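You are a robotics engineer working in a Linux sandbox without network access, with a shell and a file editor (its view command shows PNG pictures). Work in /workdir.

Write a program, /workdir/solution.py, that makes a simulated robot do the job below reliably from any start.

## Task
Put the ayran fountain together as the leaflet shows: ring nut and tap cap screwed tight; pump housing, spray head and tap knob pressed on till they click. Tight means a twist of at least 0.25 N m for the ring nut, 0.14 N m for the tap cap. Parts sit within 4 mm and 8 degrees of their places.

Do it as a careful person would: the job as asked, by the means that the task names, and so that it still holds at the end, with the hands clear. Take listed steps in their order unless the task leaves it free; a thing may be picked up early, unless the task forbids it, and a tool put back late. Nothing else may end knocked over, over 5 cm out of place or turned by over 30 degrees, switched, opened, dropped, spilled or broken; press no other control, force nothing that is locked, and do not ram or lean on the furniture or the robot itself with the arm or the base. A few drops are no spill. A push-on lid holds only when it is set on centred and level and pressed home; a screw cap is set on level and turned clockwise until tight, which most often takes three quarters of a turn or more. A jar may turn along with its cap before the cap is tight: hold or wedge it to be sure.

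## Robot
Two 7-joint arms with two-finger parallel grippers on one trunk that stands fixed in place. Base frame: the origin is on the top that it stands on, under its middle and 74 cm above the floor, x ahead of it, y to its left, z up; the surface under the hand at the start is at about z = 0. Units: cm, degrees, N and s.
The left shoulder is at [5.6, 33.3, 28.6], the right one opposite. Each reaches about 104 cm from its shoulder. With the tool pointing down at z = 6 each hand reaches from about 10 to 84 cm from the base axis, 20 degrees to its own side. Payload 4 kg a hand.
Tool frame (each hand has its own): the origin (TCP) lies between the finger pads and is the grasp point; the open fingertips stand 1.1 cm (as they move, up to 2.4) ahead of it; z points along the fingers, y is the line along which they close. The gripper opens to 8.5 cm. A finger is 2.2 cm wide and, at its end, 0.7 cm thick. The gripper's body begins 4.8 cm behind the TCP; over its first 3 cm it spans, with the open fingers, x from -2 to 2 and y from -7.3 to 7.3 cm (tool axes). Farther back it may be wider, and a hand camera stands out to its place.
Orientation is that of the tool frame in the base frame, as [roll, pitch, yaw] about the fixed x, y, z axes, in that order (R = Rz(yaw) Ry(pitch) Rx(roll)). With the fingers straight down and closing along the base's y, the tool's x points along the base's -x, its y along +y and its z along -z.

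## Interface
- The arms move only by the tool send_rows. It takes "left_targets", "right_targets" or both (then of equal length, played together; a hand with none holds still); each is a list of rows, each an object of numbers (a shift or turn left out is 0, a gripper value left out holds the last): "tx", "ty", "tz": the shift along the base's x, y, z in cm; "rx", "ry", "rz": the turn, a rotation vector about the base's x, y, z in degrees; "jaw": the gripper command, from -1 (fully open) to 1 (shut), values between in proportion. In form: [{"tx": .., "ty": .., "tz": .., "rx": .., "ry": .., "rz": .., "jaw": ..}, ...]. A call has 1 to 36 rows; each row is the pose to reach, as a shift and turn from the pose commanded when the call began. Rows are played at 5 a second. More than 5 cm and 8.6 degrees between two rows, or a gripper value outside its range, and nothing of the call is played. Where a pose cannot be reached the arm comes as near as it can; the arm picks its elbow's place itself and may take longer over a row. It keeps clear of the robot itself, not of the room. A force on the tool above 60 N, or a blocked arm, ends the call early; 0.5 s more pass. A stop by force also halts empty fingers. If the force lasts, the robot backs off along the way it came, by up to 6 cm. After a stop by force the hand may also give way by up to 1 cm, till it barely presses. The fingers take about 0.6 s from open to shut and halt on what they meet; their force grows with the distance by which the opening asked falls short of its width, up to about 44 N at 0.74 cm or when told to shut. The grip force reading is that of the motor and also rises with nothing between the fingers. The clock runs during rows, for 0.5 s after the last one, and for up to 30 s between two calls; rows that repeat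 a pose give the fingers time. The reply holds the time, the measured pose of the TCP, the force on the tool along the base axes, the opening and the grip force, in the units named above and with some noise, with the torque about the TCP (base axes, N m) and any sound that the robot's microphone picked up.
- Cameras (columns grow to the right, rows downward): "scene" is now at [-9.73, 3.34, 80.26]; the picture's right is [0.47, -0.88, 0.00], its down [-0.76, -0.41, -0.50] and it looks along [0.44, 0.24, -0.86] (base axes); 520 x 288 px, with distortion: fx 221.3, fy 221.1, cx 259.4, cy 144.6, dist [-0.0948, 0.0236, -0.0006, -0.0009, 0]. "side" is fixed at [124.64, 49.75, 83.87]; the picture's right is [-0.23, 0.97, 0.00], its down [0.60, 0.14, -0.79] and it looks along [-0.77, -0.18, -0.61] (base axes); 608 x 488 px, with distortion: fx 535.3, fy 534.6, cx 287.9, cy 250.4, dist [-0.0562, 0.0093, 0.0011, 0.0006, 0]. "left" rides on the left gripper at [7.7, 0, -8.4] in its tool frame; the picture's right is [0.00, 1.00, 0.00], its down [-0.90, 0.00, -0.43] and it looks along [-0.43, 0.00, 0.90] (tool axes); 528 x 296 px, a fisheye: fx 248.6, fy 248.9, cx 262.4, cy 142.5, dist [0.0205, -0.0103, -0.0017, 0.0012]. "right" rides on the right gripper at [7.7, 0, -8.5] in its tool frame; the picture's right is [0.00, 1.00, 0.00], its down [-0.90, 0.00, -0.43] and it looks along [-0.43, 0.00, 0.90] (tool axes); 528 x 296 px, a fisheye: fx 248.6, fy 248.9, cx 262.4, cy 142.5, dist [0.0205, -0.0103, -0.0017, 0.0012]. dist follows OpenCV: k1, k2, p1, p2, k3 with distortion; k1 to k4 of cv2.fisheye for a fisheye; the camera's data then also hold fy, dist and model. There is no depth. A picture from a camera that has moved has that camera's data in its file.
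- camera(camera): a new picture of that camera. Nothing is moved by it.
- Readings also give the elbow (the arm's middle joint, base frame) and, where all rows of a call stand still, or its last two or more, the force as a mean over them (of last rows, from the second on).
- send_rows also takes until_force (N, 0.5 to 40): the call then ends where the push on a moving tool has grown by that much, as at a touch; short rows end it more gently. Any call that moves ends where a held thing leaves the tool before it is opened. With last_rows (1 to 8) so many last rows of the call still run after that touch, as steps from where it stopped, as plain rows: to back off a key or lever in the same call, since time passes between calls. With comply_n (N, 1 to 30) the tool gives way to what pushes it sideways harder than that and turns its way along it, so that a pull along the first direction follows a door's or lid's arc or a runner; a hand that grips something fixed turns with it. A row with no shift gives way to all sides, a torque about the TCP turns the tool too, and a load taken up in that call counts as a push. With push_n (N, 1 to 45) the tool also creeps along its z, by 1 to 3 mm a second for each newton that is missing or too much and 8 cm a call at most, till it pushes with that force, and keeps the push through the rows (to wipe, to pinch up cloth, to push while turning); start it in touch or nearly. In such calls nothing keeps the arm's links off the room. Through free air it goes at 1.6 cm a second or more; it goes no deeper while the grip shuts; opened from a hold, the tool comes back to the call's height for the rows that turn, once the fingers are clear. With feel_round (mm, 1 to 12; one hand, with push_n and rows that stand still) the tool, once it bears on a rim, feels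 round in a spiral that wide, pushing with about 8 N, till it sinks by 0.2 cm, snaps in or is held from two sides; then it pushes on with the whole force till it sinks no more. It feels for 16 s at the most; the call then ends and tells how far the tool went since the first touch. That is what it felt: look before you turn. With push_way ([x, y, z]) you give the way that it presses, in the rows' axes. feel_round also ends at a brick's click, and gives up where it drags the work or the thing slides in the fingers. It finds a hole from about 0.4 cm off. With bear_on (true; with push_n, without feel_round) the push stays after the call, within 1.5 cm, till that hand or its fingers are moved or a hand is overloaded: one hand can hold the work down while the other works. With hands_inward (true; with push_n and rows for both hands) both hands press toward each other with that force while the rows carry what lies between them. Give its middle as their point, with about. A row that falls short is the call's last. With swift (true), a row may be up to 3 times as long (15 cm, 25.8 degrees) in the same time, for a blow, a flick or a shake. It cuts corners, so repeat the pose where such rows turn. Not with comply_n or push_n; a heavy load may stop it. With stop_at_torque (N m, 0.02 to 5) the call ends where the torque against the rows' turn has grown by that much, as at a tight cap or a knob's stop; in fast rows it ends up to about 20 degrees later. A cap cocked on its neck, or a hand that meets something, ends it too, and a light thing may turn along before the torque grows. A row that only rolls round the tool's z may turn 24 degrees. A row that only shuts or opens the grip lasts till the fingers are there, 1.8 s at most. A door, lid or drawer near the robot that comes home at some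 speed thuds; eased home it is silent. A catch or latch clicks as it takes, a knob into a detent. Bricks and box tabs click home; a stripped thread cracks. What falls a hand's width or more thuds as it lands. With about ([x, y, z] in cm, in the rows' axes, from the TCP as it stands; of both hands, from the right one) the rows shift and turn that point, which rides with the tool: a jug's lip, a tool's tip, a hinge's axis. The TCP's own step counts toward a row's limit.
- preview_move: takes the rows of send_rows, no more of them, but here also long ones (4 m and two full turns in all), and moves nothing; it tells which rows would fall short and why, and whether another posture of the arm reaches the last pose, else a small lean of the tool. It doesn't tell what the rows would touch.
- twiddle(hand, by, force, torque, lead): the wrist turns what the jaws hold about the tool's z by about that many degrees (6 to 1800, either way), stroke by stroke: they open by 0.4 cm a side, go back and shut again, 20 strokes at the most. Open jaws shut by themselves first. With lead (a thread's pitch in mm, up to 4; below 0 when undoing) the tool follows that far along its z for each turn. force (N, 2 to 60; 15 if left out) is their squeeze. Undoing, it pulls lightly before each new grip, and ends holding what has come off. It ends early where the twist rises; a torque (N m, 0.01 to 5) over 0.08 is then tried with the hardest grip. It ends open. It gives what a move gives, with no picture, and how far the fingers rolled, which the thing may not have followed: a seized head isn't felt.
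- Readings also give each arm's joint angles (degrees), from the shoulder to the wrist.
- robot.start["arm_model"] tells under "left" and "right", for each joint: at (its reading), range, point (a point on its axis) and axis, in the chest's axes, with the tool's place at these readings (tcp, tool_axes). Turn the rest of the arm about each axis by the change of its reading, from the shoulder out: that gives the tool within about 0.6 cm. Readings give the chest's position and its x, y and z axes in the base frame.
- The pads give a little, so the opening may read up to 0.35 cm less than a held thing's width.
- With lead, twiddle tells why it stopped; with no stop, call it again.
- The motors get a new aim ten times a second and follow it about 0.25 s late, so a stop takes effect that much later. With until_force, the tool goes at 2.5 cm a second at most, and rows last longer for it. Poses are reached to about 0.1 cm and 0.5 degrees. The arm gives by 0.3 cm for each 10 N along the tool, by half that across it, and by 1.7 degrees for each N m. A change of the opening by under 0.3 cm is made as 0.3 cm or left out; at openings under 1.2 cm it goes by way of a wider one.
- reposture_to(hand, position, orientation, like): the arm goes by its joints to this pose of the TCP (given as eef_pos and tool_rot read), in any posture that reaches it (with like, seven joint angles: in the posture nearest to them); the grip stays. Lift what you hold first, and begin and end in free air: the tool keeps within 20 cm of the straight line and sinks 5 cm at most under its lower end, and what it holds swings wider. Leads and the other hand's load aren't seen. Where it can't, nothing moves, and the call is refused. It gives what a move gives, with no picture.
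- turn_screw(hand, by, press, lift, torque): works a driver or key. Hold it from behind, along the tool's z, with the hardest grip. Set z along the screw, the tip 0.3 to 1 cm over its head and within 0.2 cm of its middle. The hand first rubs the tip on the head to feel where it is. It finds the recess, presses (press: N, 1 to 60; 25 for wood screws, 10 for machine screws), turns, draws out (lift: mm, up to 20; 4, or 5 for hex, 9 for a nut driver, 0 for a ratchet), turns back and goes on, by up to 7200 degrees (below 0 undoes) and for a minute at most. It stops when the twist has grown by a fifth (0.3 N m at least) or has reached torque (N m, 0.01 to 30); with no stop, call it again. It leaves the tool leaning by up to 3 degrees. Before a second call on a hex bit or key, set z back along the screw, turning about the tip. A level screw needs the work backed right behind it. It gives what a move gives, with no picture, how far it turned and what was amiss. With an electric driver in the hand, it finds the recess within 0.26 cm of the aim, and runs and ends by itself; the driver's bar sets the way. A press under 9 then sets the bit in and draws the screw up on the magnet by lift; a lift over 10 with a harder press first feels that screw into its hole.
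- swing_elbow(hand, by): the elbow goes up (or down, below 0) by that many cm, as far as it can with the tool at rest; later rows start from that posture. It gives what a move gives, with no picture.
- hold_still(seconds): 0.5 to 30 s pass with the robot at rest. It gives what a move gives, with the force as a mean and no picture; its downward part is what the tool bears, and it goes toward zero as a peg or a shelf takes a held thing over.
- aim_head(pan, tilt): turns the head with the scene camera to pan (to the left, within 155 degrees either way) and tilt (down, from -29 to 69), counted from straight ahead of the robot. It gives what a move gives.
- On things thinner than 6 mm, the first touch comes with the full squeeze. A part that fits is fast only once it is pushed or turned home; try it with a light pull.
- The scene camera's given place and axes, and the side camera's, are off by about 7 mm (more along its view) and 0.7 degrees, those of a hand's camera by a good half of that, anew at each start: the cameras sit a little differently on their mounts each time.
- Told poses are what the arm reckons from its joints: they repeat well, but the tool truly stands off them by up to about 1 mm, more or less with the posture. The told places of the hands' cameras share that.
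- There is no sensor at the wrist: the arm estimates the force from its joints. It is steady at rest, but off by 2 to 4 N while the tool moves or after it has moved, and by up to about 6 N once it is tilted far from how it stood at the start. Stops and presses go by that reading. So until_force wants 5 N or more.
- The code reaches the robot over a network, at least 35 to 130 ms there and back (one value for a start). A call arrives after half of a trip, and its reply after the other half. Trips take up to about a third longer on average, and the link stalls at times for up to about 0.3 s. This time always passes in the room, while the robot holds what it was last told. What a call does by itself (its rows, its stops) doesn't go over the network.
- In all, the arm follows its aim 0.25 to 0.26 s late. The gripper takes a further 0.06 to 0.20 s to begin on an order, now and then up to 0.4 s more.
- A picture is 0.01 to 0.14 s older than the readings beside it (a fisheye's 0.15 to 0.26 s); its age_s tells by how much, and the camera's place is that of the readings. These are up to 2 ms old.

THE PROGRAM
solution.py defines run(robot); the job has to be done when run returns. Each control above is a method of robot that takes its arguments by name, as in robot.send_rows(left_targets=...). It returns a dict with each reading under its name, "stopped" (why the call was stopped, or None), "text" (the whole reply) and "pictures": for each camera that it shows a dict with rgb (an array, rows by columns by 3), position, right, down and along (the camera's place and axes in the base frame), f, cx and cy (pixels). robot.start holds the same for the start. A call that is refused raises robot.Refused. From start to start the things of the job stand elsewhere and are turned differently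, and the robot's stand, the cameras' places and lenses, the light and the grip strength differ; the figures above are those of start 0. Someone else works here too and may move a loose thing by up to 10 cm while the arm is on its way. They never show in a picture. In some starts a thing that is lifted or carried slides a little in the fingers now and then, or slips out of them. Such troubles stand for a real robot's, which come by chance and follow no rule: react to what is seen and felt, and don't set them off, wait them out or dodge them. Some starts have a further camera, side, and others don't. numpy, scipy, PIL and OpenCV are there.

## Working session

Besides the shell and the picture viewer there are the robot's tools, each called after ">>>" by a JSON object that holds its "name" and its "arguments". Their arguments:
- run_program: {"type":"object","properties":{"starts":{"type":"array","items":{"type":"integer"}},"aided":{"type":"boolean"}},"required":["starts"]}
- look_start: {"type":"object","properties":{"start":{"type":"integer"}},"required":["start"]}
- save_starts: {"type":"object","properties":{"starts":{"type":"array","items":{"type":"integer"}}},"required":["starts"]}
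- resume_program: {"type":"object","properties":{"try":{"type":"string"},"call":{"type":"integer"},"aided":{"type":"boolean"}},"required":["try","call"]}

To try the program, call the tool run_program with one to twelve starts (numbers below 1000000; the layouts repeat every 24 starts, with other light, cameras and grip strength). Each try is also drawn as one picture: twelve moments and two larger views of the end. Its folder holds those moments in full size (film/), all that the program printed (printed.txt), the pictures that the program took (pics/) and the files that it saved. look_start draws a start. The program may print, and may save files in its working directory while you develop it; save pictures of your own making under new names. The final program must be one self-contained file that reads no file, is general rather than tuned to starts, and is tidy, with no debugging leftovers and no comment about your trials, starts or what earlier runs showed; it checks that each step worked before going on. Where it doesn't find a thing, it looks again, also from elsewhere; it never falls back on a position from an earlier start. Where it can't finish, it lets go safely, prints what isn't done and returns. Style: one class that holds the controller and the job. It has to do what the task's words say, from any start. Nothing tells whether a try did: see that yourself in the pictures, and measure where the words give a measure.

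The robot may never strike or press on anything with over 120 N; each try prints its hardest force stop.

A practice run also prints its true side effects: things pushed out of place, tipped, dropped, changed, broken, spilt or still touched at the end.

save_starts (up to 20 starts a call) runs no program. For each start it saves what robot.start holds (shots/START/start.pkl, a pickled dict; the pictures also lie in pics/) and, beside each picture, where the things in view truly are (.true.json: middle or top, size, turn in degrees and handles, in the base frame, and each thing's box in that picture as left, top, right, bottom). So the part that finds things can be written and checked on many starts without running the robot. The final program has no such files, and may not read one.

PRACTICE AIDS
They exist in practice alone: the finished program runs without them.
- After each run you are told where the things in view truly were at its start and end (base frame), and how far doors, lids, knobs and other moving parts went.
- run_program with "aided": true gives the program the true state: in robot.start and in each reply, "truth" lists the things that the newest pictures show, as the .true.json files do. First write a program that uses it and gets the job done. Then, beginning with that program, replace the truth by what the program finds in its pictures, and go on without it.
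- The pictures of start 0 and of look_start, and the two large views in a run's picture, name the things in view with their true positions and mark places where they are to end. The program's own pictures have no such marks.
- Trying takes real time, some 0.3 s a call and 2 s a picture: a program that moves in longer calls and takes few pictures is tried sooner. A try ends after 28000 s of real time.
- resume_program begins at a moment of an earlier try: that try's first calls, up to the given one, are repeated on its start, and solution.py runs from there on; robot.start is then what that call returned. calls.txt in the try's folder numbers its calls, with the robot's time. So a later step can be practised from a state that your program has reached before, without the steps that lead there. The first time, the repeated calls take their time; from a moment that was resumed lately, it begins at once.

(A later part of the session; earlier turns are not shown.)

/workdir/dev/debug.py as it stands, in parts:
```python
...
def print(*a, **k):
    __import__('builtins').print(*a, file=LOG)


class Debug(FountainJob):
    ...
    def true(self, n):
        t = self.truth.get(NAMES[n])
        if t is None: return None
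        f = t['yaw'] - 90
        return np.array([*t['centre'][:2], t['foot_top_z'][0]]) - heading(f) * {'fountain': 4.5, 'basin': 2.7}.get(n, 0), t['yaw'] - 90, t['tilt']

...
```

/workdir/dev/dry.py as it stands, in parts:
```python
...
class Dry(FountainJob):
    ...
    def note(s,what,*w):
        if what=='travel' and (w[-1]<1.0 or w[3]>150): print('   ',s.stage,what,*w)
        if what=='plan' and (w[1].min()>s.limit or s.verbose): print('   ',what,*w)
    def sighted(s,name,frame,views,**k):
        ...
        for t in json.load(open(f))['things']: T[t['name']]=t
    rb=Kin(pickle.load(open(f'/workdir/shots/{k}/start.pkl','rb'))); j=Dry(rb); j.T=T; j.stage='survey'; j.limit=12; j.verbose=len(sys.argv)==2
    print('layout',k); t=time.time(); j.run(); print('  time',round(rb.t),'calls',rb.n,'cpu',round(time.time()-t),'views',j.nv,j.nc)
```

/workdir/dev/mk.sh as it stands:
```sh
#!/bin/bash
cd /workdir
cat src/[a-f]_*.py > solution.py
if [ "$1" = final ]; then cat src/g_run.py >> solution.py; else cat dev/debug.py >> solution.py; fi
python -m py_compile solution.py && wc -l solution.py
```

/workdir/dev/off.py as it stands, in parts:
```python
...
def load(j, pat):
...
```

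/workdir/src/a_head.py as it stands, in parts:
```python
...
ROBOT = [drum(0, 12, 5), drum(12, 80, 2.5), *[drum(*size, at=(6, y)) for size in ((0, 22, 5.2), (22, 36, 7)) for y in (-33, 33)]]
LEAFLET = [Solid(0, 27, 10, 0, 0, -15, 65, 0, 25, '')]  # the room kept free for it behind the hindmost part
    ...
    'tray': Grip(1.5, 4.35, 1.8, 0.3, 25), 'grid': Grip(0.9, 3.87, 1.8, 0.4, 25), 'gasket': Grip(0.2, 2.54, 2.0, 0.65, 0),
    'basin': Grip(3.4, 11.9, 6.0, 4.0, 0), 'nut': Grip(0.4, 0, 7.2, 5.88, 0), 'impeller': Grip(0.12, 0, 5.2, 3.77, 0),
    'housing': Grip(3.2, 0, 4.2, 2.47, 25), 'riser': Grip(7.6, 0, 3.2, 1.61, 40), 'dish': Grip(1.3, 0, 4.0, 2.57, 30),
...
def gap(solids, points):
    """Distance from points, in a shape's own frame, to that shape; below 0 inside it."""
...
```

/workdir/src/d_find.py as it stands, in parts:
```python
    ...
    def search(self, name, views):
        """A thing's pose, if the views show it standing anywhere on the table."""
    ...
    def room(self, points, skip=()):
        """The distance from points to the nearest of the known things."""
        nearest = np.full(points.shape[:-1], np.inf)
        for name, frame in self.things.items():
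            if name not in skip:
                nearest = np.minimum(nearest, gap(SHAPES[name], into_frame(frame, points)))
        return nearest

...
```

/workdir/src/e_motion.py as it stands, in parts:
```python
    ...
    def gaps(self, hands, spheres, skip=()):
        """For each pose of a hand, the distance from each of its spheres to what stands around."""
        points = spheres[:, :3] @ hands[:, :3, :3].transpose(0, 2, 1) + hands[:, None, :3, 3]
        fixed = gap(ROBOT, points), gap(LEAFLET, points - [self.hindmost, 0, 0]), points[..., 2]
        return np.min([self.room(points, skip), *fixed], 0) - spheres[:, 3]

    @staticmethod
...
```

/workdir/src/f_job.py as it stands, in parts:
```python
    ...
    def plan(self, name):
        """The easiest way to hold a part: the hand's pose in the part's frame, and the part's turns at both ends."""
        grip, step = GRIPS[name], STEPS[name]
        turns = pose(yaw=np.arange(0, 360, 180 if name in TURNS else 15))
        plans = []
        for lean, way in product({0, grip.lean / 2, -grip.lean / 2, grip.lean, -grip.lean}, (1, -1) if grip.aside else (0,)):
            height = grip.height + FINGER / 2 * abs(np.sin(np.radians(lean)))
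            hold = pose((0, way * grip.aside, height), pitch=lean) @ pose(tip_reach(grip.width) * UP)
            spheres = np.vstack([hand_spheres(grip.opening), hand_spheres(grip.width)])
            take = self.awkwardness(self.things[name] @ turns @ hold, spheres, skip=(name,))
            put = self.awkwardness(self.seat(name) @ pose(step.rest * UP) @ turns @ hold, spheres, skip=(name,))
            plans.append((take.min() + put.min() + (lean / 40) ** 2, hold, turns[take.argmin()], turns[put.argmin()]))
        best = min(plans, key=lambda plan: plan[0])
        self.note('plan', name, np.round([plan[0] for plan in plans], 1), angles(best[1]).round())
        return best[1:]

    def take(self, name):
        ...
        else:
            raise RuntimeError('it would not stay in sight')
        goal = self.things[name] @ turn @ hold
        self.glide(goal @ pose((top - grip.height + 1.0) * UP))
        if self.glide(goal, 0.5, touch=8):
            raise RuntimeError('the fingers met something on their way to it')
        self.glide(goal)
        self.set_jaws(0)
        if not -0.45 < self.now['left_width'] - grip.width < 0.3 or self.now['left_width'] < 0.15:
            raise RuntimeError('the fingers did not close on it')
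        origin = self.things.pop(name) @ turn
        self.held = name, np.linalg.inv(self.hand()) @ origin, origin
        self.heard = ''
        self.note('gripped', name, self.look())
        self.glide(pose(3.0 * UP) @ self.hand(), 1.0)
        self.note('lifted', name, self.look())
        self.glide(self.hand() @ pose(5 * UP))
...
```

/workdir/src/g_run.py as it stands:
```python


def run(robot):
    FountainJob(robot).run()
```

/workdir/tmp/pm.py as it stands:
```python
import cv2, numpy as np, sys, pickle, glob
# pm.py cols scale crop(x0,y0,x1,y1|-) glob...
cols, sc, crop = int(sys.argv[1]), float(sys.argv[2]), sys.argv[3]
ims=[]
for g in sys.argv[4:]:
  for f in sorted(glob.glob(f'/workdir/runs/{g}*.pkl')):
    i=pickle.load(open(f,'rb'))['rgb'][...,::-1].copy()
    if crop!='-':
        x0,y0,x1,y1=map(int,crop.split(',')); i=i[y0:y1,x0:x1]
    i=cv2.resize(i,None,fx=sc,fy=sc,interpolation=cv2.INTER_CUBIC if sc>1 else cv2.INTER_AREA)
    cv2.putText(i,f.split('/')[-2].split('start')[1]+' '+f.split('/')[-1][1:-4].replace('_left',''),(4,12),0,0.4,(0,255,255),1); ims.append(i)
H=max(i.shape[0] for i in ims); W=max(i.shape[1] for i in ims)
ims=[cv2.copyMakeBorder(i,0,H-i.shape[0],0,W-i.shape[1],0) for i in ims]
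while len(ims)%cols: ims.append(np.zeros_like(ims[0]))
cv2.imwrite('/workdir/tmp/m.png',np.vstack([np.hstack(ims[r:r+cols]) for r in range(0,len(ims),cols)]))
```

```bash
cd /workdir && python - <<'EOF'
p='/workdir/src/e_motion.py'; s=open(p).read()
s=s.replace('''        fixed = gap(ROBOT, points), gap(LEAFLET, points - [self.hindmost, 0, 0]), points[..., 2]
        return np.min([self.room(points, skip), *fixed], 0) - spheres[:, 3]
''','''        return np.min([self.room(points, skip), gap(ROBOT, points), gap(LEAFLET, points - [self.hindmost, 0, 0])], 0) - spheres[:, 3]
''')
open(p,'w').write(s)
p='/workdir/src/f_job.py'; s=open(p).read()
s=s.replace('''@ turns @ hold, spheres, skip=(name,))
            plans.append''','''@ turns @ hold, spheres, skip=passed)
            plans.append''')
s=s.replace('''        plans = []
''','''        plans, passed = [], (name, step.onto) if step.onto in ('riser', 'piston') else (name,)
''')
open(p,'w').write(s)
EOF
cd dev && sed -i 's/j.limit=12/j.limit=3/; s/(w\[1\].min()>s.limit or s.verbose)/(w[1].min()>dict(gasket=23,nut=4,cap=4,grid=4).get(w[0],3) or s.verbose)/' dry.py && python dry.py 7 && python dry.py 2>&1 | cut -c1-200
```

```text
layout 7
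    plan tray [18.4 20.2  0.9  2.3 57.6 28.5  1.   2.5 83.1 38.1] [  0. -25.   0.]
    plan grid [32.2 32.2  2.7  2.7 55.5 30.   3.7  3.7 58.7 37. ] [  0. -25.   0.]
    plan gasket [13.5 13.5] [0. 0. 0.]
    plan nut [3.7] [0. 0. 0.]
    plan impeller [5.4] [0. 0. 0.]
    plan housing [0.3 0.5 0.3 0.2 0.7] [  0. -12.   0.]
    plan riser [ 0.3 10.4  0.3  0.4  1.1] [  0. -20.   0.]
    plan dish [0.2 0.6 0.3 0.1 1.9] [  0. -15.   0.]
    plan head [0.3 2.3 0.3 0.4 2.1] [0. 0. 0.]
    plan piston [ 0.  12.2  0.3  0.4  1. ] [0. 0. 0.]
    plan cap [3.3] [0. 0. 0.]
    plan knob [0.  0.1 0.2 0.2 0.1] [0. 0. 0.]
  time 538 calls 252 cpu 6 views 8 6
layout 0
    plan impeller [5.1] [0. 0. 0.]
  time 537 calls 251 cpu 8 views 8 6
layout 1
    plan impeller [5.1] [0. 0. 0.]
  time 534 calls 250 cpu 9 views 8 6
layout 2
    plan impeller [5.1] [0. 0. 0.]
  time 545 calls 254 cpu 8 views 8 6
layout 3
    plan impeller [5.1] [0. 0. 0.]
  time 531 calls 247 cpu 6 views 8 6
layout 4
    plan impeller [5.1] [0. 0. 0.]
  time 539 calls 252 cpu 5 views 8 6
layout 5
    plan impeller [5.1] [0. 0. 0.]
  time 533 calls 250 cpu 6 views 8 6
layout 6
    basin strain right 3.2 [ -9.   9.   0. 147.   0.  24.  93.]
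    basin strain right 11.0 [ -9.  22.   0. 151.   0.   7.  93.]
    basin strain right 11.0 [ -9.  22.   0. 151.   0.   7.  93.]
    plan nut [13.6] [0. 0. 0.]
    nut strain left 5.6 [  0.  26.   0. 145.  -0.   9.  -7.]
    nut strain left 10.5 [  0.  31.   0. 146.  -0.   3.  -7.]
    nut strain left 10.5 [  0.  31.   0. 146.  -0.   3.  -7.]
    nut strain left 8.5 [  0.  29.   0. 145.   0.   5.  -7.]
    plan impeller [22.2] [0. 0. 0.]
    impeller strain left 5.8 [-29.  12.   0. 150.   0.  17. 139.]
    impeller strain left 16.5 [-29.  23.   0. 154.   0.   3. 139.]
    impeller strain left 20.1 [ -29.   26.    0.  154. -180.    0.  -41.]
    impeller strain left 15.3 [-29.  31.   0. 155. 180.   6. -41.]
    impeller strain left 28.6 [-29.  26.   0. 154. 180.   0. 162.]
    impeller strain left 9.2 [-29.  17.   0. 152.  -0.  11. 139.]
  time 556 calls 255 cpu 8 views 8 6
layout 7
    plan impeller [5.4] [0. 0. 0.]
  time 538 calls 252 cpu 8 views 8 6
layout 8
    plan impeller [5.1] [0. 0. 0.]
  time 543 calls 254 cpu 11 views 8 6
layout 9
    plan impeller [5.1] [0. 0. 0.]
  time 541 calls 252 cpu 11 views 8 6
layout 10
    plan impeller [5.2] [0. 0. 0.]
  time 527 calls 248 cpu 7 views 8 6
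layout 11
    basin strain right 3.2 [ 54.  23.   0. 144.   0.  13.  22.]
    basin strain right 3.2 [ 54.  23.   0. 144.   0.  13.  22.]
    plan impeller [5.2] [0. 0. 0.]
  time 543 calls 252 cpu 6 views 8 6
layout 12
    plan impeller [5.1] [0. 0. 0.]
  time 533 calls 249 cpu 6 views 8 6
layout 13
    plan impeller [5.1] [0. 0. 0.]
  time 536 calls 251 cpu 6 views 8 6
layout 14
    plan impeller [5.1] [0. 0. 0.]
  time 545 calls 254 cpu 6 views 8 6
layout 15
    plan impeller [5.1] [0. 0. 0.]
  time 535 calls 250 cpu 8 views 8 6
layout 16
    plan impeller [5.1] [0. 0. 0.]
  time 541 calls 252 cpu 5 views 8 6
layout 17
    plan impeller [5.1] [0. 0. 0.]
  time 549 calls 255 cpu 5 views 8 6
layout 18
    plan impeller [5.1] [0. 0. 0.]
  time 534 calls 250 cpu 5 views 8 6
layout 19
    plan impeller [5.1] [0. 0. 0.]
  time 539 calls 252 cpu 6 views 8 6
layout 20
    plan impeller [5.1] [0. 0. 0.]
  time 539 calls 251 cpu 6 views 8 6
layout 21
    plan impeller [5.1] [0. 0. 0.]
  time 530 calls 249 cpu 6 views 8 6
layout 22
    plan impeller [5.1] [0. 0. 0.]
  time 536 calls 251 cpu 8 views 8 6
layout 23
    plan impeller [5.1] [0. 0. 0.]
  time 533 calls 249 cpu 7 views 8 6
```

```bash
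cd /workdir && python tmp/pm.py 4 4 '202,110,322,230' '018_start9[67]/p*impeller-low' '018_start1[01][169]/p*impeller-low' '013_start7/p00[2-4]' && python - <<'EOF'
import json,glob
T={}
for f in glob.glob('/workdir/shots/6/pics/*.true.json'):
    for t in json.load(open(f))['things']: T[t['name']]=t
for n,t in T.items(): print(n,t['centre'],t['yaw'])
EOF
```

```text
ayran fountain [30.9, 2.8, 9.4] 90.0
drip tray [39.5, 20.7, 1.1] 88.0
drip grid [40.4, 37.0, 1.0] 95.0
basin gasket [29.6, 23.6, 0.4] 81.0
copper basin [29.1, -24.4, 3.0] 84.0
impeller [22.1, 41.9, 0.9] 115.0
riser tube [6.3, 13.6, 5.8] 79.0
froth dish [17.6, 30.5, 1.7] 83.0
tap piston [7.3, 19.2, 4.6] 79.0
ring nut [29.5, 32.9, 0.8] 82.0
pump housing [21.6, 49.9, 2.6] 93.0
spray head [6.1, 41.9, 1.4] 116.0
tap cap [41.3, 49.7, 0.8] 80.0
tap knob [35.5, 55.3, 1.2] 72.0
drying block [6.8, 16.4, 1.4] 79.0
```

View /workdir/tmp/m.png

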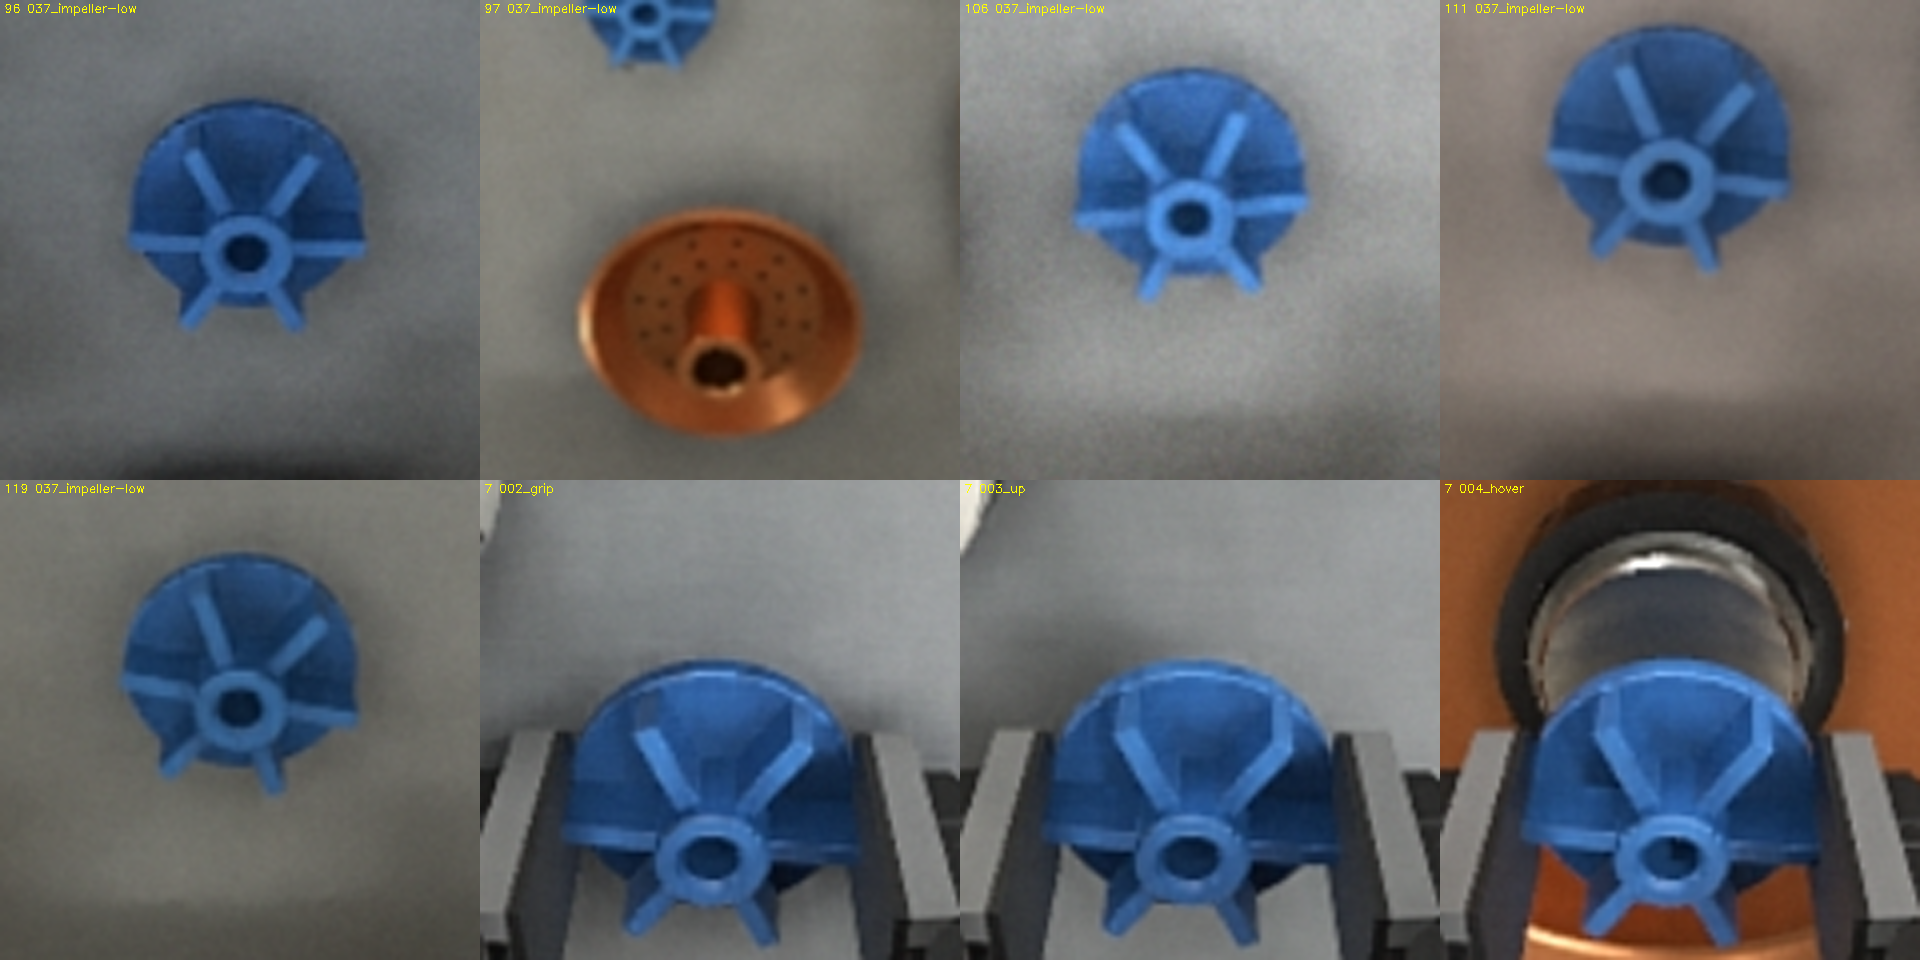

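```bash
cd /workdir && sed -i "s/'nut': Grip(0.4, 0, 7.2, 5.88, 0), 'impeller': Grip(0.12, 0, 5.2, 3.77, 0)/'nut': Grip(0.35, 0, 7.2, 5.88, 16), 'impeller': Grip(0.12, 0, 5.2, 3.77, 24)/" src/a_head.py && python - <<'EOF'
p='/workdir/src/f_job.py'; s=open(p).read()
s=s.replace("(lean / 40) ** 2","abs(lean) / max(grip.lean, 1) * (1 if grip.lean > 24 else 4)")
s=s.replace("-0.45 < self.now","-0.7 < self.now")
open(p,'w').write(s)
EOF
dev/mk.sh
```

```text
1015 solution.py
```

>>> {"name": "run_program", "arguments": {"starts": [7], "aided": true}}

```text
start 7: the program ran to its end; ended at 955 s after 393 calls; force stops 0; side effects: none; picture: runs/022_start7/film.png
truly, at the start (base frame, cm): ayran fountain middle [27.6, 27.9, 9.4], turned 97.0 degrees; drip tray middle [47.3, 48.6, 1.1], turned 97.0 degrees; drip grid middle [47.4, 59.3, 1.0], turned 85.0 degrees; basin gasket middle [38.8, 45.9, 0.4], turned 81.0 degrees; copper basin middle [36.9, -1.9, 3.0], turned 77.0 degrees; impeller middle [39.0, 63.2, 0.9], turned 75.0 degrees; riser tube middle [29.2, 44.2, 5.8], turned 115.0 degrees; froth dish middle [27.2, 61.7, 1.7], turned 81.0 degrees; tap piston middle [26.9, 49.3, 4.6], turned 115.0 degrees; ring nut middle [38.5, 55.3, 0.8], turned 78.0 degrees; pump housing middle [38.0, 70.0, 2.6], turned 87.0 degrees; spray head middle [30.2, 75.5, 1.4], turned 65.0 degrees; tap cap middle [50.8, 69.2, 0.8], turned 115.0 degrees; tap knob middle [39.7, 81.1, 1.2], turned 100.0 degrees; leaflet middle [8.8, 62.4, 13.3], turned 84.0 degrees; drying block middle [28.0, 46.8, 1.4], turned 115.0 degrees
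truly, at the end (base frame, cm): ayran fountain middle [27.6, 27.9, 9.4], turned 97.0 degrees; drip tray middle [37.8, 29.2, 2.3], turned 97.0 degrees; drip grid middle [37.9, 29.1, 3.6], turned 97.0 degrees; basin gasket middle [23.2, 27.4, 13.9], turned 55.0 degrees; copper basin middle [25.8, 27.7, 17.3], turned 97.0 degrees; impeller middle [23.1, 27.4, 17.8], turned -38.0 degrees; riser tube middle [23.1, 27.4, 24.6], turned 37.0 degrees; froth dish middle [23.1, 27.4, 25.1], turned -3.0 degrees; tap piston middle [37.8, 29.0, 19.0], turned 66.0 degrees; ring nut middle [23.1, 27.4, 15.5], turned 0.0 degrees; pump housing middle [23.1, 27.4, 18.9], turned 20.0 degrees; spray head middle [23.1, 27.4, 30.0], turned -19.0 degrees; tap cap middle [37.8, 29.1, 19.7], turned 47.0 degrees; tap knob middle [37.8, 29.0, 23.1], turned 31.0 degrees; drying block middle [28.0, 46.8, 1.4], turned 115.0 degrees
```

```bash
cd /workdir && grep -v "cand\|travel" $(ls -d runs/* | tail -1)/log.txt | cut -c1-220
```

```text
[32] found fountain [23.1 27.5] err [-0.04  0.15  0.  ] yaw -0.3
[48] calibrated 0.9 err [-0.07  0.09  0.  ] yaw -0.1 [ 0.22 -0.01 -0.12] [-0.18 -0.42  0.05]
[48]    whiteness [1.9860283  0.01797836]
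[48] found basin [34.2 -1.2] err [-0.06  0.08  0.  ] yaw 0.2
[48] found block [28.  46.8] err [-0.04  0.04  0.  ] yaw 0.0
[48] found tray [47.1 48.7] err [-0.21  0.12  0.  ] yaw -1.1
[48] found dish [27.1 61.7] err [-0.09  0.01  0.  ]
[48] found gasket [38.6 46. ] err [-0.15  0.09  0.  ]
[48] found impeller [38.9 63.2] err [-0.08 -0.02  0.  ]
[48] found housing [38. 70.] err [-0.03  0.03  0.  ]
[48] found cap [50.8 69.2] err [-0.04  0.03  0.  ]
[48] found head [30.1 75.5] err [-0.06  0.04  0.  ]
[48] found nut [38.4 55.4] err [-0.14  0.05  0.  ]
[48] found knob [39.7 81.1] err [-0.01  0.03  0.  ]
[48] found grid [47.4 59.4] err [0.02 0.07 0.  ] yaw -0.5
[48] ==== tray t=78.4
[48] plan tray [18.4 20.4  1.5  3.  58.5 29.3  1.4  3.  82.3 38.4] [  0. -12.   0.]
[50] sighted tray p15 sup 0.84 shift [ 0.19 -0.11] err [-0.02  0.01  0.  ] yaw 0.5
[55] gripped tray p16 w 0.29 stance [  48.4   44.4    4.1 -172.4  -12.6    0. ] belief [-0.39 -4.36 -4.14] true [-0.41 -4.34 -4.14] tilt 0 F [1.4, -0.3, -1.6]
[57] lifted tray p17 w 0.29 stance [  48.4   44.4    7.1 -172.4  -12.6    0. ] belief [-0.39 -4.36 -4.14] true [-0.39 -4.41 -4.14] tilt 0 F [2.4, 0.3, -1.3]
[61] hover tray p18 w 0.29 stance [  38.8   25.     6.9 -172.8  -12.6    0. ] belief [-0.39 -4.36 -4.14] true [-0.33 -4.33 -4.21] tilt 0 to seat [-0.06 -0.03  2.7 ] F [0.8, 1.0, -0.6]
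[62] set tray 1.22 true (array([37.8, 29.2,  1.2]), 7.0, 0)
[66] sighted tray p19 sup 0.96 shift [-0.    0.04] err [-0.04  0.07 -0.  ] yaw -0.2
[66] ==== grid t=118.1
[66] plan grid [33.9 30.3  3.3  3.3 56.7 30.9  4.1  4.  59.9 38.2] [  0. -25.   0.]
[68] sighted grid p20 sup 0.92 shift [-0.08 -0.07] err [-0.06 -0.    0.  ] yaw -0.6
[73] gripped grid p21 w 0.41 stance [  47.9   55.3    3.5 -185.7  -24.8   -0.1] belief [-0.59 -3.92 -3.63] true [-0.73 -3.94 -3.57] tilt 0 F [1.6, 0.5, -0.4]
[75] lifted grid p22 w 0.41 stance [  48.    55.3    6.5 -185.7  -24.7   -0.1] belief [-0.59 -3.92 -3.63] true [-0.65 -3.91 -3.59] tilt 0 F [2.1, -1.9, -1.2]
[79] hover grid p23 w 0.41 stance [  39.2   25.5    7.8 -173.2  -24.9   -0.3] belief [-0.59 -3.92 -3.63] true [-0.77 -3.83 -3.64] tilt 0 to seat [ 0.14 -0.07  4.2 ] F [0.9, -0.8, -1.4]
[80] set grid 2.57 true (array([38. , 29.1,  2.6]), 7.0, 0)
[84] sighted grid p24 sup 0.93 shift [ 0.1  -0.11] err [-0.14  0.06  0.  ] yaw -0.2
[84] ==== gasket t=144.0
[84] plan gasket [13.5 13.5] [0. 0. 0.]
[86] sighted gasket p25 sup 0.95 shift [ 0.07 -0.03] err [-0.08  0.06  0.  ]
[91] gripped gasket p26 w 0.65 stance [  40.6   44.2    2.7 -135.4    0.4    0. ] belief [ 0.12 -2.6  -2.67] true [-0.03 -2.5  -2.67] tilt 0 F [1.0, -1.9, -1.6]
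[93] lifted gasket p27 w 0.65 stance [  40.6   44.2    5.7 -135.4    0.    -0.1] belief [ 0.12 -2.6  -2.67] true [ 0.01 -2.56 -2.67] tilt 0 F [-0.3, 0.6, -0.9]
[97] hover gasket p28 w 0.65 stance [  24.1   25.1   20.4 -158.7    0.7   -0.2] belief [ 0.12 -2.6  -2.67] true [-0.01 -2.55 -2.69] tilt 0 to seat [ 0.13  0.06 17.7 ] F [0.6, 0.7, -0.6]
[98] set gasket 16.64 true (array([23.3, 27.4, 16.6]), -35.0, 0)
[103] pressed gasket 7 2.37  4.99
[104] pressed gasket 20 0.01  4.99
[107] sighted gasket p29 sup 0.93 shift [0.13 0.02] err [-0.    0.07 -0.  ]
[107] ==== basin t=182.3
[118] sighted basin p32 sup 0.87 shift [0.03 0.01] err [-0.03  0.08  0.  ] yaw 0.2
[128] gripped basin p33 w 3.96 stance [  36.9   10.3    5.7 -102.9    0.2    0.1] belief  true [11.94  0.02 -5.67] tilt 0 F [-1.6, 0.6, 1.7]
[130] lifted basin p34 w 3.96 stance [  36.8   10.3    7.7 -102.8    0.2    0. ] belief  true [11.9   0.06 -5.74] tilt 0 F [0.7, -0.6, -5.1]
[133] hover basin p35 w 3.96 stance [ 21.7  39.1  26.6 -83.3   0.4   0.1] belief  true [11.99 -0.02 -5.89] tilt 0 to seat [ 0.05 -0.17 20.6 ] F [0.2, -1.3, -2.8]
[135] hover basin p36 w 3.96 stance [ 21.7  39.2  23.2 -83.3  -0.1   0.1] belief  true [11.89 -0.01 -5.81] tilt 0 to seat [ 0.05 -0.07 17.4 ] F [1.1, -2.9, -3.9]
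[136] set basin 14.38 true (array([23.12012539, 27.37095277, 14.3       ]), 7.0, 0)
[143] sighted basin p38 sup 0.82 shift [ 0.   -0.02] err [-0.05  0.05 -0.  ] yaw -0.5
[143] ==== nut t=252.6
[143] plan nut [3.8 5.1 6.6 6.8 4.9] [0. 0. 0.]
[147] sighted nut p39 sup 0.87 shift [ 0.05 -0.06] err [-0.09 -0.01  0.  ]
[152] gripped nut p40 w 5.81 stance [  38.4   55.2    2.3 -135.1    0.2   -0.1] belief [-0.03 -0.01 -2.29] true [-0.11  0.05 -2.29] tilt 0 F [0.4, 1.1, -1.1]
[154] lifted nut p41 w 5.81 stance [  38.4   55.2    5.3 -135.1    0.2   -0.1] belief [-0.03 -0.01 -2.29] true [-0.06  0.   -2.3 ] tilt 0 F [1.2, 0.9, -1.2]
[161] hover nut p42 w 5.81 stance [  23.    27.4   19.9 -203.2    0.4   -0. ] belief [-0.03 -0.01 -2.29] true [-0.08  0.   -2.3 ] tilt 0 to seat [ 0.03 -0.04 17.6 ] F [0.3, -0.7, -0.2]
[162] set nut 15.28 true (array([23.1, 27.4, 15.3]), -80.0, 0)
[167] twiddle nut None 720.0 6 [  23.08   27.38   17.5  -210.5    -0.2     0.5 ]
[169] twiddle nut None 720.0 6 [  23.12   27.4    17.52 -210.8     0.5     0.9 ]
[171] twiddle nut None 720.0 6 [  23.11   27.37   17.36 -210.9     0.      0.1 ]
[173] twiddle stopped: the twist at the wrist rose to the torque asked for | heard None
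[173] twiddle nut the twist at the wrist rose to the torque asked for 1.0 2 [  23.12   27.37   17.36 -212.6    -0.      0.1 ]
[177] pressed nut 7 -0.04  4.99
[180] sighted nut p43 sup 0.91 shift [ 0.   -0.02] err [-0.03  0.03 -0.  ]
[180] ==== impeller t=501.0
[180] plan impeller [5.4 6.1 5.2 5.1 6.4] [  0. -12.   0.]
[185] sighted impeller p44 sup 0.84 shift [ 0.01 -0.07] err [-0.07 -0.08  0.  ]
[190] gripped impeller p45 w 3.65 stance [ 38.8  63.6   2.6 -90.  -12.2   0.3] belief [-0.04  0.08 -2.63] true [-0.03  0.05 -2.63] tilt 0 F [0.8, 1.3, -0.4]
[192] lifted impeller p46 w 3.65 stance [ 38.9  63.6   5.7 -90.1 -12.2   0.3] belief [-0.04  0.08 -2.63] true [-0.01 -0.   -2.62] tilt 0 F [0.2, 0.3, -2.1]
[199] hover impeller p47 w 3.65 stance [  23.5   27.3   22.1 -203.   -12.4    0.5] belief [-0.04  0.08 -2.63] true [-0.   -0.03 -2.66] tilt 0 to seat [-0.07  0.06 19.5 ] F [0.8, -0.8, 0.3]
[200] set impeller 16.92 true (array([23.1, 27.4, 16.9]), -128.0, 0)
[205] pressed impeller 7 0.0  1.01
[208] sighted impeller p48 sup 0.80 shift [-0.01  0.07] err [-0.04  0.11 -0.  ]
[208] ==== housing t=548.8
[208] plan housing [0.4 1.1 0.7 0.6 1.3] [0. 0. 0.]
[210] sighted housing p49 sup 0.91 shift [ 0.02 -0.05] err [-0.01 -0.02  0.  ]
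[215] gripped housing p50 w 2.45 stance [  38.    70.     5.6 -134.9    0.1    0.2] belief [ 0.01 -0.04 -5.65] true [-0.01 -0.04 -5.65] tilt 0 F [1.0, 0.7, -1.2]
[217] lifted housing p51 w 2.45 stance [  38.    70.     8.7 -135.     0.1    0.2] belief [ 0.01 -0.04 -5.65] true [-0.06 -0.06 -5.66] tilt 0 F [1.8, 0.3, -1.4]
[222] hover housing p52 w 2.45 stance [  23.    27.4   25.1 -203.1    0.1    0.1] belief [ 0.01 -0.04 -5.65] true [-0.04 -0.02 -5.7 ] tilt 0 to seat [ 0.03 -0.04 19.4 ] F [0.2, -0.5, -2.5]
[223] set housing 16.46 true (array([23.1, 27.4, 16.4]), -70.0, 0)
[228] pressed housing 7 0.13  3.24
[229] pressed housing 20 0.13  3.24
[230] send_rows stopped: stopped in row 8 (left hand): the force on the tool changed by as much as was asked; the commanded pose now lies on the row's line, as far along as the tool got | heard snap
[230] pressed housing 30 0.03 snap 2.93
[233] sighted housing p53 sup 0.92 shift [-0.01 -0.01] err [-0.04  0.04 -0.  ]
[233] ==== riser t=592.7
[233] plan riser [ 0.3 10.4  0.5  0.7  1.1] [0. 0. 0.]
[235] sighted riser p54 sup 0.85 shift [ 0.02 -0.04] err [-0.04  0.06  0.  ]
[240] gripped riser p55 w 1.56 stance [  29.2   44.3   10.6 -125.1    0.2   -0.2] belief [  0.05   0.03 -10.1 ] true [ -0.     0.03 -10.1 ] tilt 0 F [1.5, -0.2, -0.5]
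[242] lifted riser p56 w 1.56 stance [  29.2   44.3   13.6 -125.1    0.2   -0.2] belief [  0.05   0.03 -10.1 ] true [  0.04  -0.02 -10.16] tilt 0 F [0.0, -0.7, -2.3]
[246] hover riser p57 w 1.56 stance [  23.1   27.4   32.4 -203.3    0.2   -0.2] belief [  0.05   0.03 -10.1 ] true [  0.06   0.06 -10.12] tilt 0 to seat [ 0.04 -0.04 22.3 ] F [1.5, -0.1, -1.9]
[247] set riser 19.36 true (array([23.1, 27.4, 19.4]), -53.0, 0)
[252] pressed riser 7 -0.04  0.53
[255] sighted riser p58 sup 0.72 shift [-0.04  0.01] err [-0.07  0.05 -0.05]
[255] ==== dish t=629.8
[255] plan dish [0.2 1.  0.6 0.5 2.4] [0. 0. 0.]
[259] sighted dish p59 sup 0.88 shift [ 0.   -0.06] err [-0.08 -0.04  0.  ]
[264] gripped dish p60 w 2.57 stance [  27.1   61.7    3.7 -119.7   -0.2    0.4] belief [ 0.    0.04 -3.7 ] true [-0.03  0.   -3.7 ] tilt 0 F [-0.1, 1.1, -0.9]
[266] lifted dish p61 w 2.57 stance [  27.1   61.7    6.6 -119.7   -0.2    0.5] belief [ 0.    0.04 -3.7 ] true [-0.03 -0.06 -3.74] tilt 0 F [1.2, 1.0, -2.6]
[273] hover dish p62 w 2.57 stance [  23.    27.6   34.3 -202.7   -0.2    0.3] belief [ 0.    0.04 -3.7 ] true [-0.05 -0.08 -3.72] tilt 0 to seat [ 0.07  0.15 30.6 ] F [0.7, -0.7, -2.3]
[275] set dish 23.37 true (array([23.1, 27.4, 23.3]), -93.0, 0)
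[280] pressed dish 7 0.04  1.97
[283] sighted dish p63 sup 0.86 shift [-0.02  0.04] err [-0.09  0.1  -0.05]
[283] ==== head t=680.8
[283] plan head [0.3 2.4 0.5 0.6 2.1] [0. 0. 0.]
[287] sighted head p64 sup 0.92 shift [-0.04 -0.08] err [-0.09 -0.04  0.  ]
[292] gripped head p65 w 3.96 stance [  30.1   75.5    3.  -120.     0.     0. ] belief [ 0.04 -0.01 -3.  ] true [ 0.01 -0.04 -3.  ] tilt 0 F [-0.5, 0.3, -1.2]
[294] lifted head p66 w 3.96 stance [  30.1   75.4    6.  -120.     0.     0. ] belief [ 0.04 -0.01 -3.  ] true [-0.05 -0.03 -2.98] tilt 0 F [-0.2, -0.1, -2.8]
[301] hover head p67 w 3.96 stance [  23.1   27.4   33.6 -203.1    0.2    0.4] belief [ 0.04 -0.01 -3.  ] true [ 0.01  0.   -3.  ] tilt 0 to seat [ 0.07 -0.05 30.6 ] F [-0.2, -0.2, -1.3]
[302] set head 29.22 true (array([23.1, 27.4, 29.2]), -108.0, 0)
[307] pressed head 7 0.56  0.53
[308] send_rows stopped: stopped in row 9 (left hand): the force on the tool changed by as much as was asked; the commanded pose now lies on the row's line, as far along as the tool got | heard snap
[308] pressed head 20 0.03 snap 0.55
[311] sighted head p68 sup 0.95 shift [-0.01  0.01] err [-0.08  0.07 -0.  ] tilt 1
[311] ==== piston t=728.2
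[311] plan piston [ 0.  12.2  0.5  0.6  1. ] [0. 0. 0.]
[315] sighted piston p69 sup 0.93 shift [ 0.02 -0.08] err [-0.01  0.    0.  ]
[320] gripped piston p70 w 0.84 stance [  26.8   49.3    8.9 -140.3    0.3    0.4] belief [ 0.02 -0.04 -8.42] true [ 0.01 -0.03 -8.42] tilt 1 F [1.5, 0.4, -1.2]
[322] lifted piston p71 w 0.84 stance [  26.8   49.3   12.  -140.3    0.3    0.3] belief [ 0.02 -0.04 -8.42] true [ 0.   -0.05 -8.47] tilt 0 F [1.3, -0.8, -1.2]
[326] hover piston p72 w 0.84 stance [  37.8   29.2   29.3 -188.9   -0.     0.6] belief [ 0.02 -0.04 -8.42] true [-0.02 -0.03 -8.41] tilt 1 to seat [ 0.03 -0.   20.9 ] F [1.2, 0.1, 0.2]
[327] set piston 19.6 true (array([37.8, 29.1, 19.6]), -24.0, 0)
[328] set piston 14.87 true (array([37.8, 29.1, 14.9]), -24.0, 0)
[333] pressed piston 7 -0.03  0.0
[336] sighted piston p73 sup 0.92 shift [ 0.02 -0.04] err [-0.01  0.07  0.  ]
[336] ==== cap t=770.7
[336] plan cap [3.3] [0. 0. 0.]
[338] sighted cap p74 sup 0.94 shift [ 0.08 -0.06] err [ 0.04 -0.02  0.  ]
[343] gripped cap p75 w 3.24 stance [  50.9   69.2    2.6 -135.    -0.1    0.2] belief [ 0.01 -0.06 -2.58] true [-0.05 -0.04 -2.58] tilt 0 F [-0.3, -0.1, -1.1]
[345] lifted cap p76 w 3.24 stance [  50.9   69.2    5.6 -135.    -0.1    0.2] belief [ 0.01 -0.06 -2.58] true [-0.05 -0.01 -2.64] tilt 0 F [0.3, 0.3, -2.1]
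[349] hover cap p77 w 3.24 stance [  37.8   29.    26.5 -203.4    0.1    0. ] belief [ 0.01 -0.06 -2.58] true [ 0.01 -0.01 -2.67] tilt 0 to seat [ 0.01 -0.07 23.8 ] F [0.7, 0.9, -1.4]
[350] set cap 19.39 true (array([37.8, 29.1, 19.4]), -42.0, 0)
[355] twiddle cap None 720.0 5 [  37.82   29.02   21.89 -390.2    -0.3     0.  ]
[359] twiddle stopped: the twist at the wrist rose to the torque asked for | heard None
[359] twiddle cap the twist at the wrist rose to the torque asked for 348.0 4 [  37.83   29.06   21.78 -151.      0.2    -0.2 ]
[363] pressed cap 7 -0.02  1.61
[366] sighted cap p78 sup 0.84 shift [0.01 0.06] err [0.   0.03 0.  ]
[366] ==== knob t=910.4
[366] plan knob [0. 2. 4. 4. 2.] [0. 0. 0.]
[368] sighted knob p79 sup 1.00 shift [-0.06 -0.08] err [-0.06 -0.05  0.  ]
[373] gripped knob p80 w 2.35 stance [  39.6   81.1    2.9 -120.     0.3    0.1] belief [ 0.04 -0.01 -2.9 ] true [ 0.01 -0.06 -2.9 ] tilt 0 F [1.0, 0.9, 0.2]
[375] lifted knob p81 w 2.35 stance [  39.6   81.     5.8 -120.     0.2    0.1] belief [ 0.04 -0.01 -2.9 ] true [ 0.07 -0.01 -2.84] tilt 0 F [1.7, -0.3, -2.0]
[382] hover knob p82 w 2.35 stance [  37.7   29.1   26.8 -188.4    0.3    0.2] belief [ 0.04 -0.01 -2.9 ] true [ 0.06 -0.04 -2.86] tilt 0 to seat [-0.09  0.03 23.9 ] F [0.3, 0.4, -0.2]
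[383] set knob 22.01 true (array([37.8, 29. , 22. ]), -59.0, 0)
[388] pressed knob 7 0.12  0.0
[389] send_rows stopped: stopped in row 7 (left hand): the force on the tool changed by as much as was asked; the commanded pose now lies on the row's line, as far along as the tool got | heard snap
[389] pressed knob 20 -0.0 snap 0.0
[392] sighted knob p83 sup 0.84 shift [-0.07  0.03] err [-0.08  0.09  0.  ]
END 955.3 393 ['tray', 'grid', 'gasket', 'basin', 'nut', 'impeller', 'housing', 'riser', 'dish', 'head', 'piston', 'cap', 'knob']
  final tray [14.78  0.05  1.2 ] tilt 0 0.0
  final grid [14.87 -0.06  2.6 ] tilt 0 0.0
  final gasket [ 0.07  0.04 13.5 ] tilt 0
  final basin [-0.01  0.02 14.3 ] tilt 0 0.0
  final nut [-0.03  0.05 14.7 ] tilt 0
  final impeller [-0.03  0.05 16.9 ] tilt 0
  final housing [-0.03  0.05 16.3 ] tilt 0
  final riser [-0.03  0.05 19.4 ] tilt 0
  final dish [-0.03  0.05 23.4 ] tilt 0
  final head [-0.03  0.05 28.7 ] tilt 0
  final piston [14.76 -0.15 14.9 ] tilt 0
  final cap [14.77 -0.05 18.9 ] tilt 0
  final knob [14.76 -0.15 21.9 ] tilt 0
```

```bash
cd /workdir && cat > dev/dig.py <<'EOF'
import sys, re, glob, os, numpy as np
def vec(s): return np.array(s.split(), float)
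def digest(d):
    L = open(d + '/log.txt').read().split('\n'); out = []; stage = ''; ref = None; tb = False
    for l in L:
        keep = False
        if '====' in l: stage = l.split()[2]
        if any(k in l for k in ('MOVED', 'NOT', '  >', ' feel ', 'SAY', 'Error', 'crack', 'thud', 'in hand')): keep = True
        if 'stopped:' in l and 'snap' not in l and 'torque asked' not in l: keep = True
        if ' found ' in l and stage: keep = True
        m = re.search(r'err \[([^\]]*)\]', l)
        if m and np.abs(vec(m.group(1))).max() > (0.5 if 'found' in l else 0.2): keep = True
        m = re.search(r'sup ([\d.]+)', l)
        if m and float(m.group(1)) < 0.6: keep = True
        m = re.search(r'calibrated ([\d.]+)', l)
        if m and float(m.group(1)) < 0.7: keep = True
        m = re.search(r'belief \[([^\]]*)\] true \[([^\]]*)\] tilt (\d+)', l)
        if m and (np.abs(vec(m.group(1)) - vec(m.group(2))).max() > 0.25 or int(m.group(3)) > 1): keep = True; l = re.sub(r'stance \[[^\]]*\]| F \[.*', '', l)
        m = re.search(r'to seat \[([^\]]*)\]', l)
        if m and np.abs(vec(m.group(1))[:2]).max() > 0.25: keep = True
        m = re.search(r'pressed \w+ (\d+)', l)
        if m and int(m.group(1)) >= 40: keep = True
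        if keep: out.append('    ' + re.sub(r' +', ' ', l)[:230])
    end = [l for l in L if l.startswith('END')]
    HOME = dict(tray=(14.8,1.2),grid=(14.8,2.6),gasket=(0,13.5),basin=(0,14.3),nut=(0,14.7),impeller=(0,16.9),housing=(0,16.3),riser=(0,19.35),dish=(0,23.35),head=(0,28.6),piston=(14.8,14.9),cap=(14.8,18.9),knob=(14.8,21.9))
    bad = []
    for l in L:
        m = re.match(r'  final (\w+) \[([^\]]*)\] tilt (\d+)', l)
        if m:
            e = vec(m.group(2)) - [HOME[m.group(1)][0], 0, HOME[m.group(1)][1]]
            if np.linalg.norm(e) > 0.3 or int(m.group(3)) > 3: bad.append(m.group(1) + (str(e.round(2)) if len(bad) < 2 else ''))
    print(os.path.basename(d), ' '.join(end[0].split()[:3]) if end else 'NO END', 'last', stage, 'BAD ' + ' '.join(bad) if bad else 'ok', 'snaps', sum('heard snap' in l for l in L), 'tight', sum('twiddle stopped: the twist at the wrist rose to the torque' in l for l in L))
    print('\n'.join(out[:int(os.environ.get('N', 25))])) if out else None
pat = sys.argv[1] if sys.argv[1:] else sorted(glob.glob('/workdir/runs/*'))[-1].split('/')[-1][:3]
for d in sorted(glob.glob(f'/workdir/runs/{pat}*')): digest(d)
EOF
python dev/dig.py
```

```text
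022_start7 END 955.3 393 last knob ok snaps 3 tight 2
```

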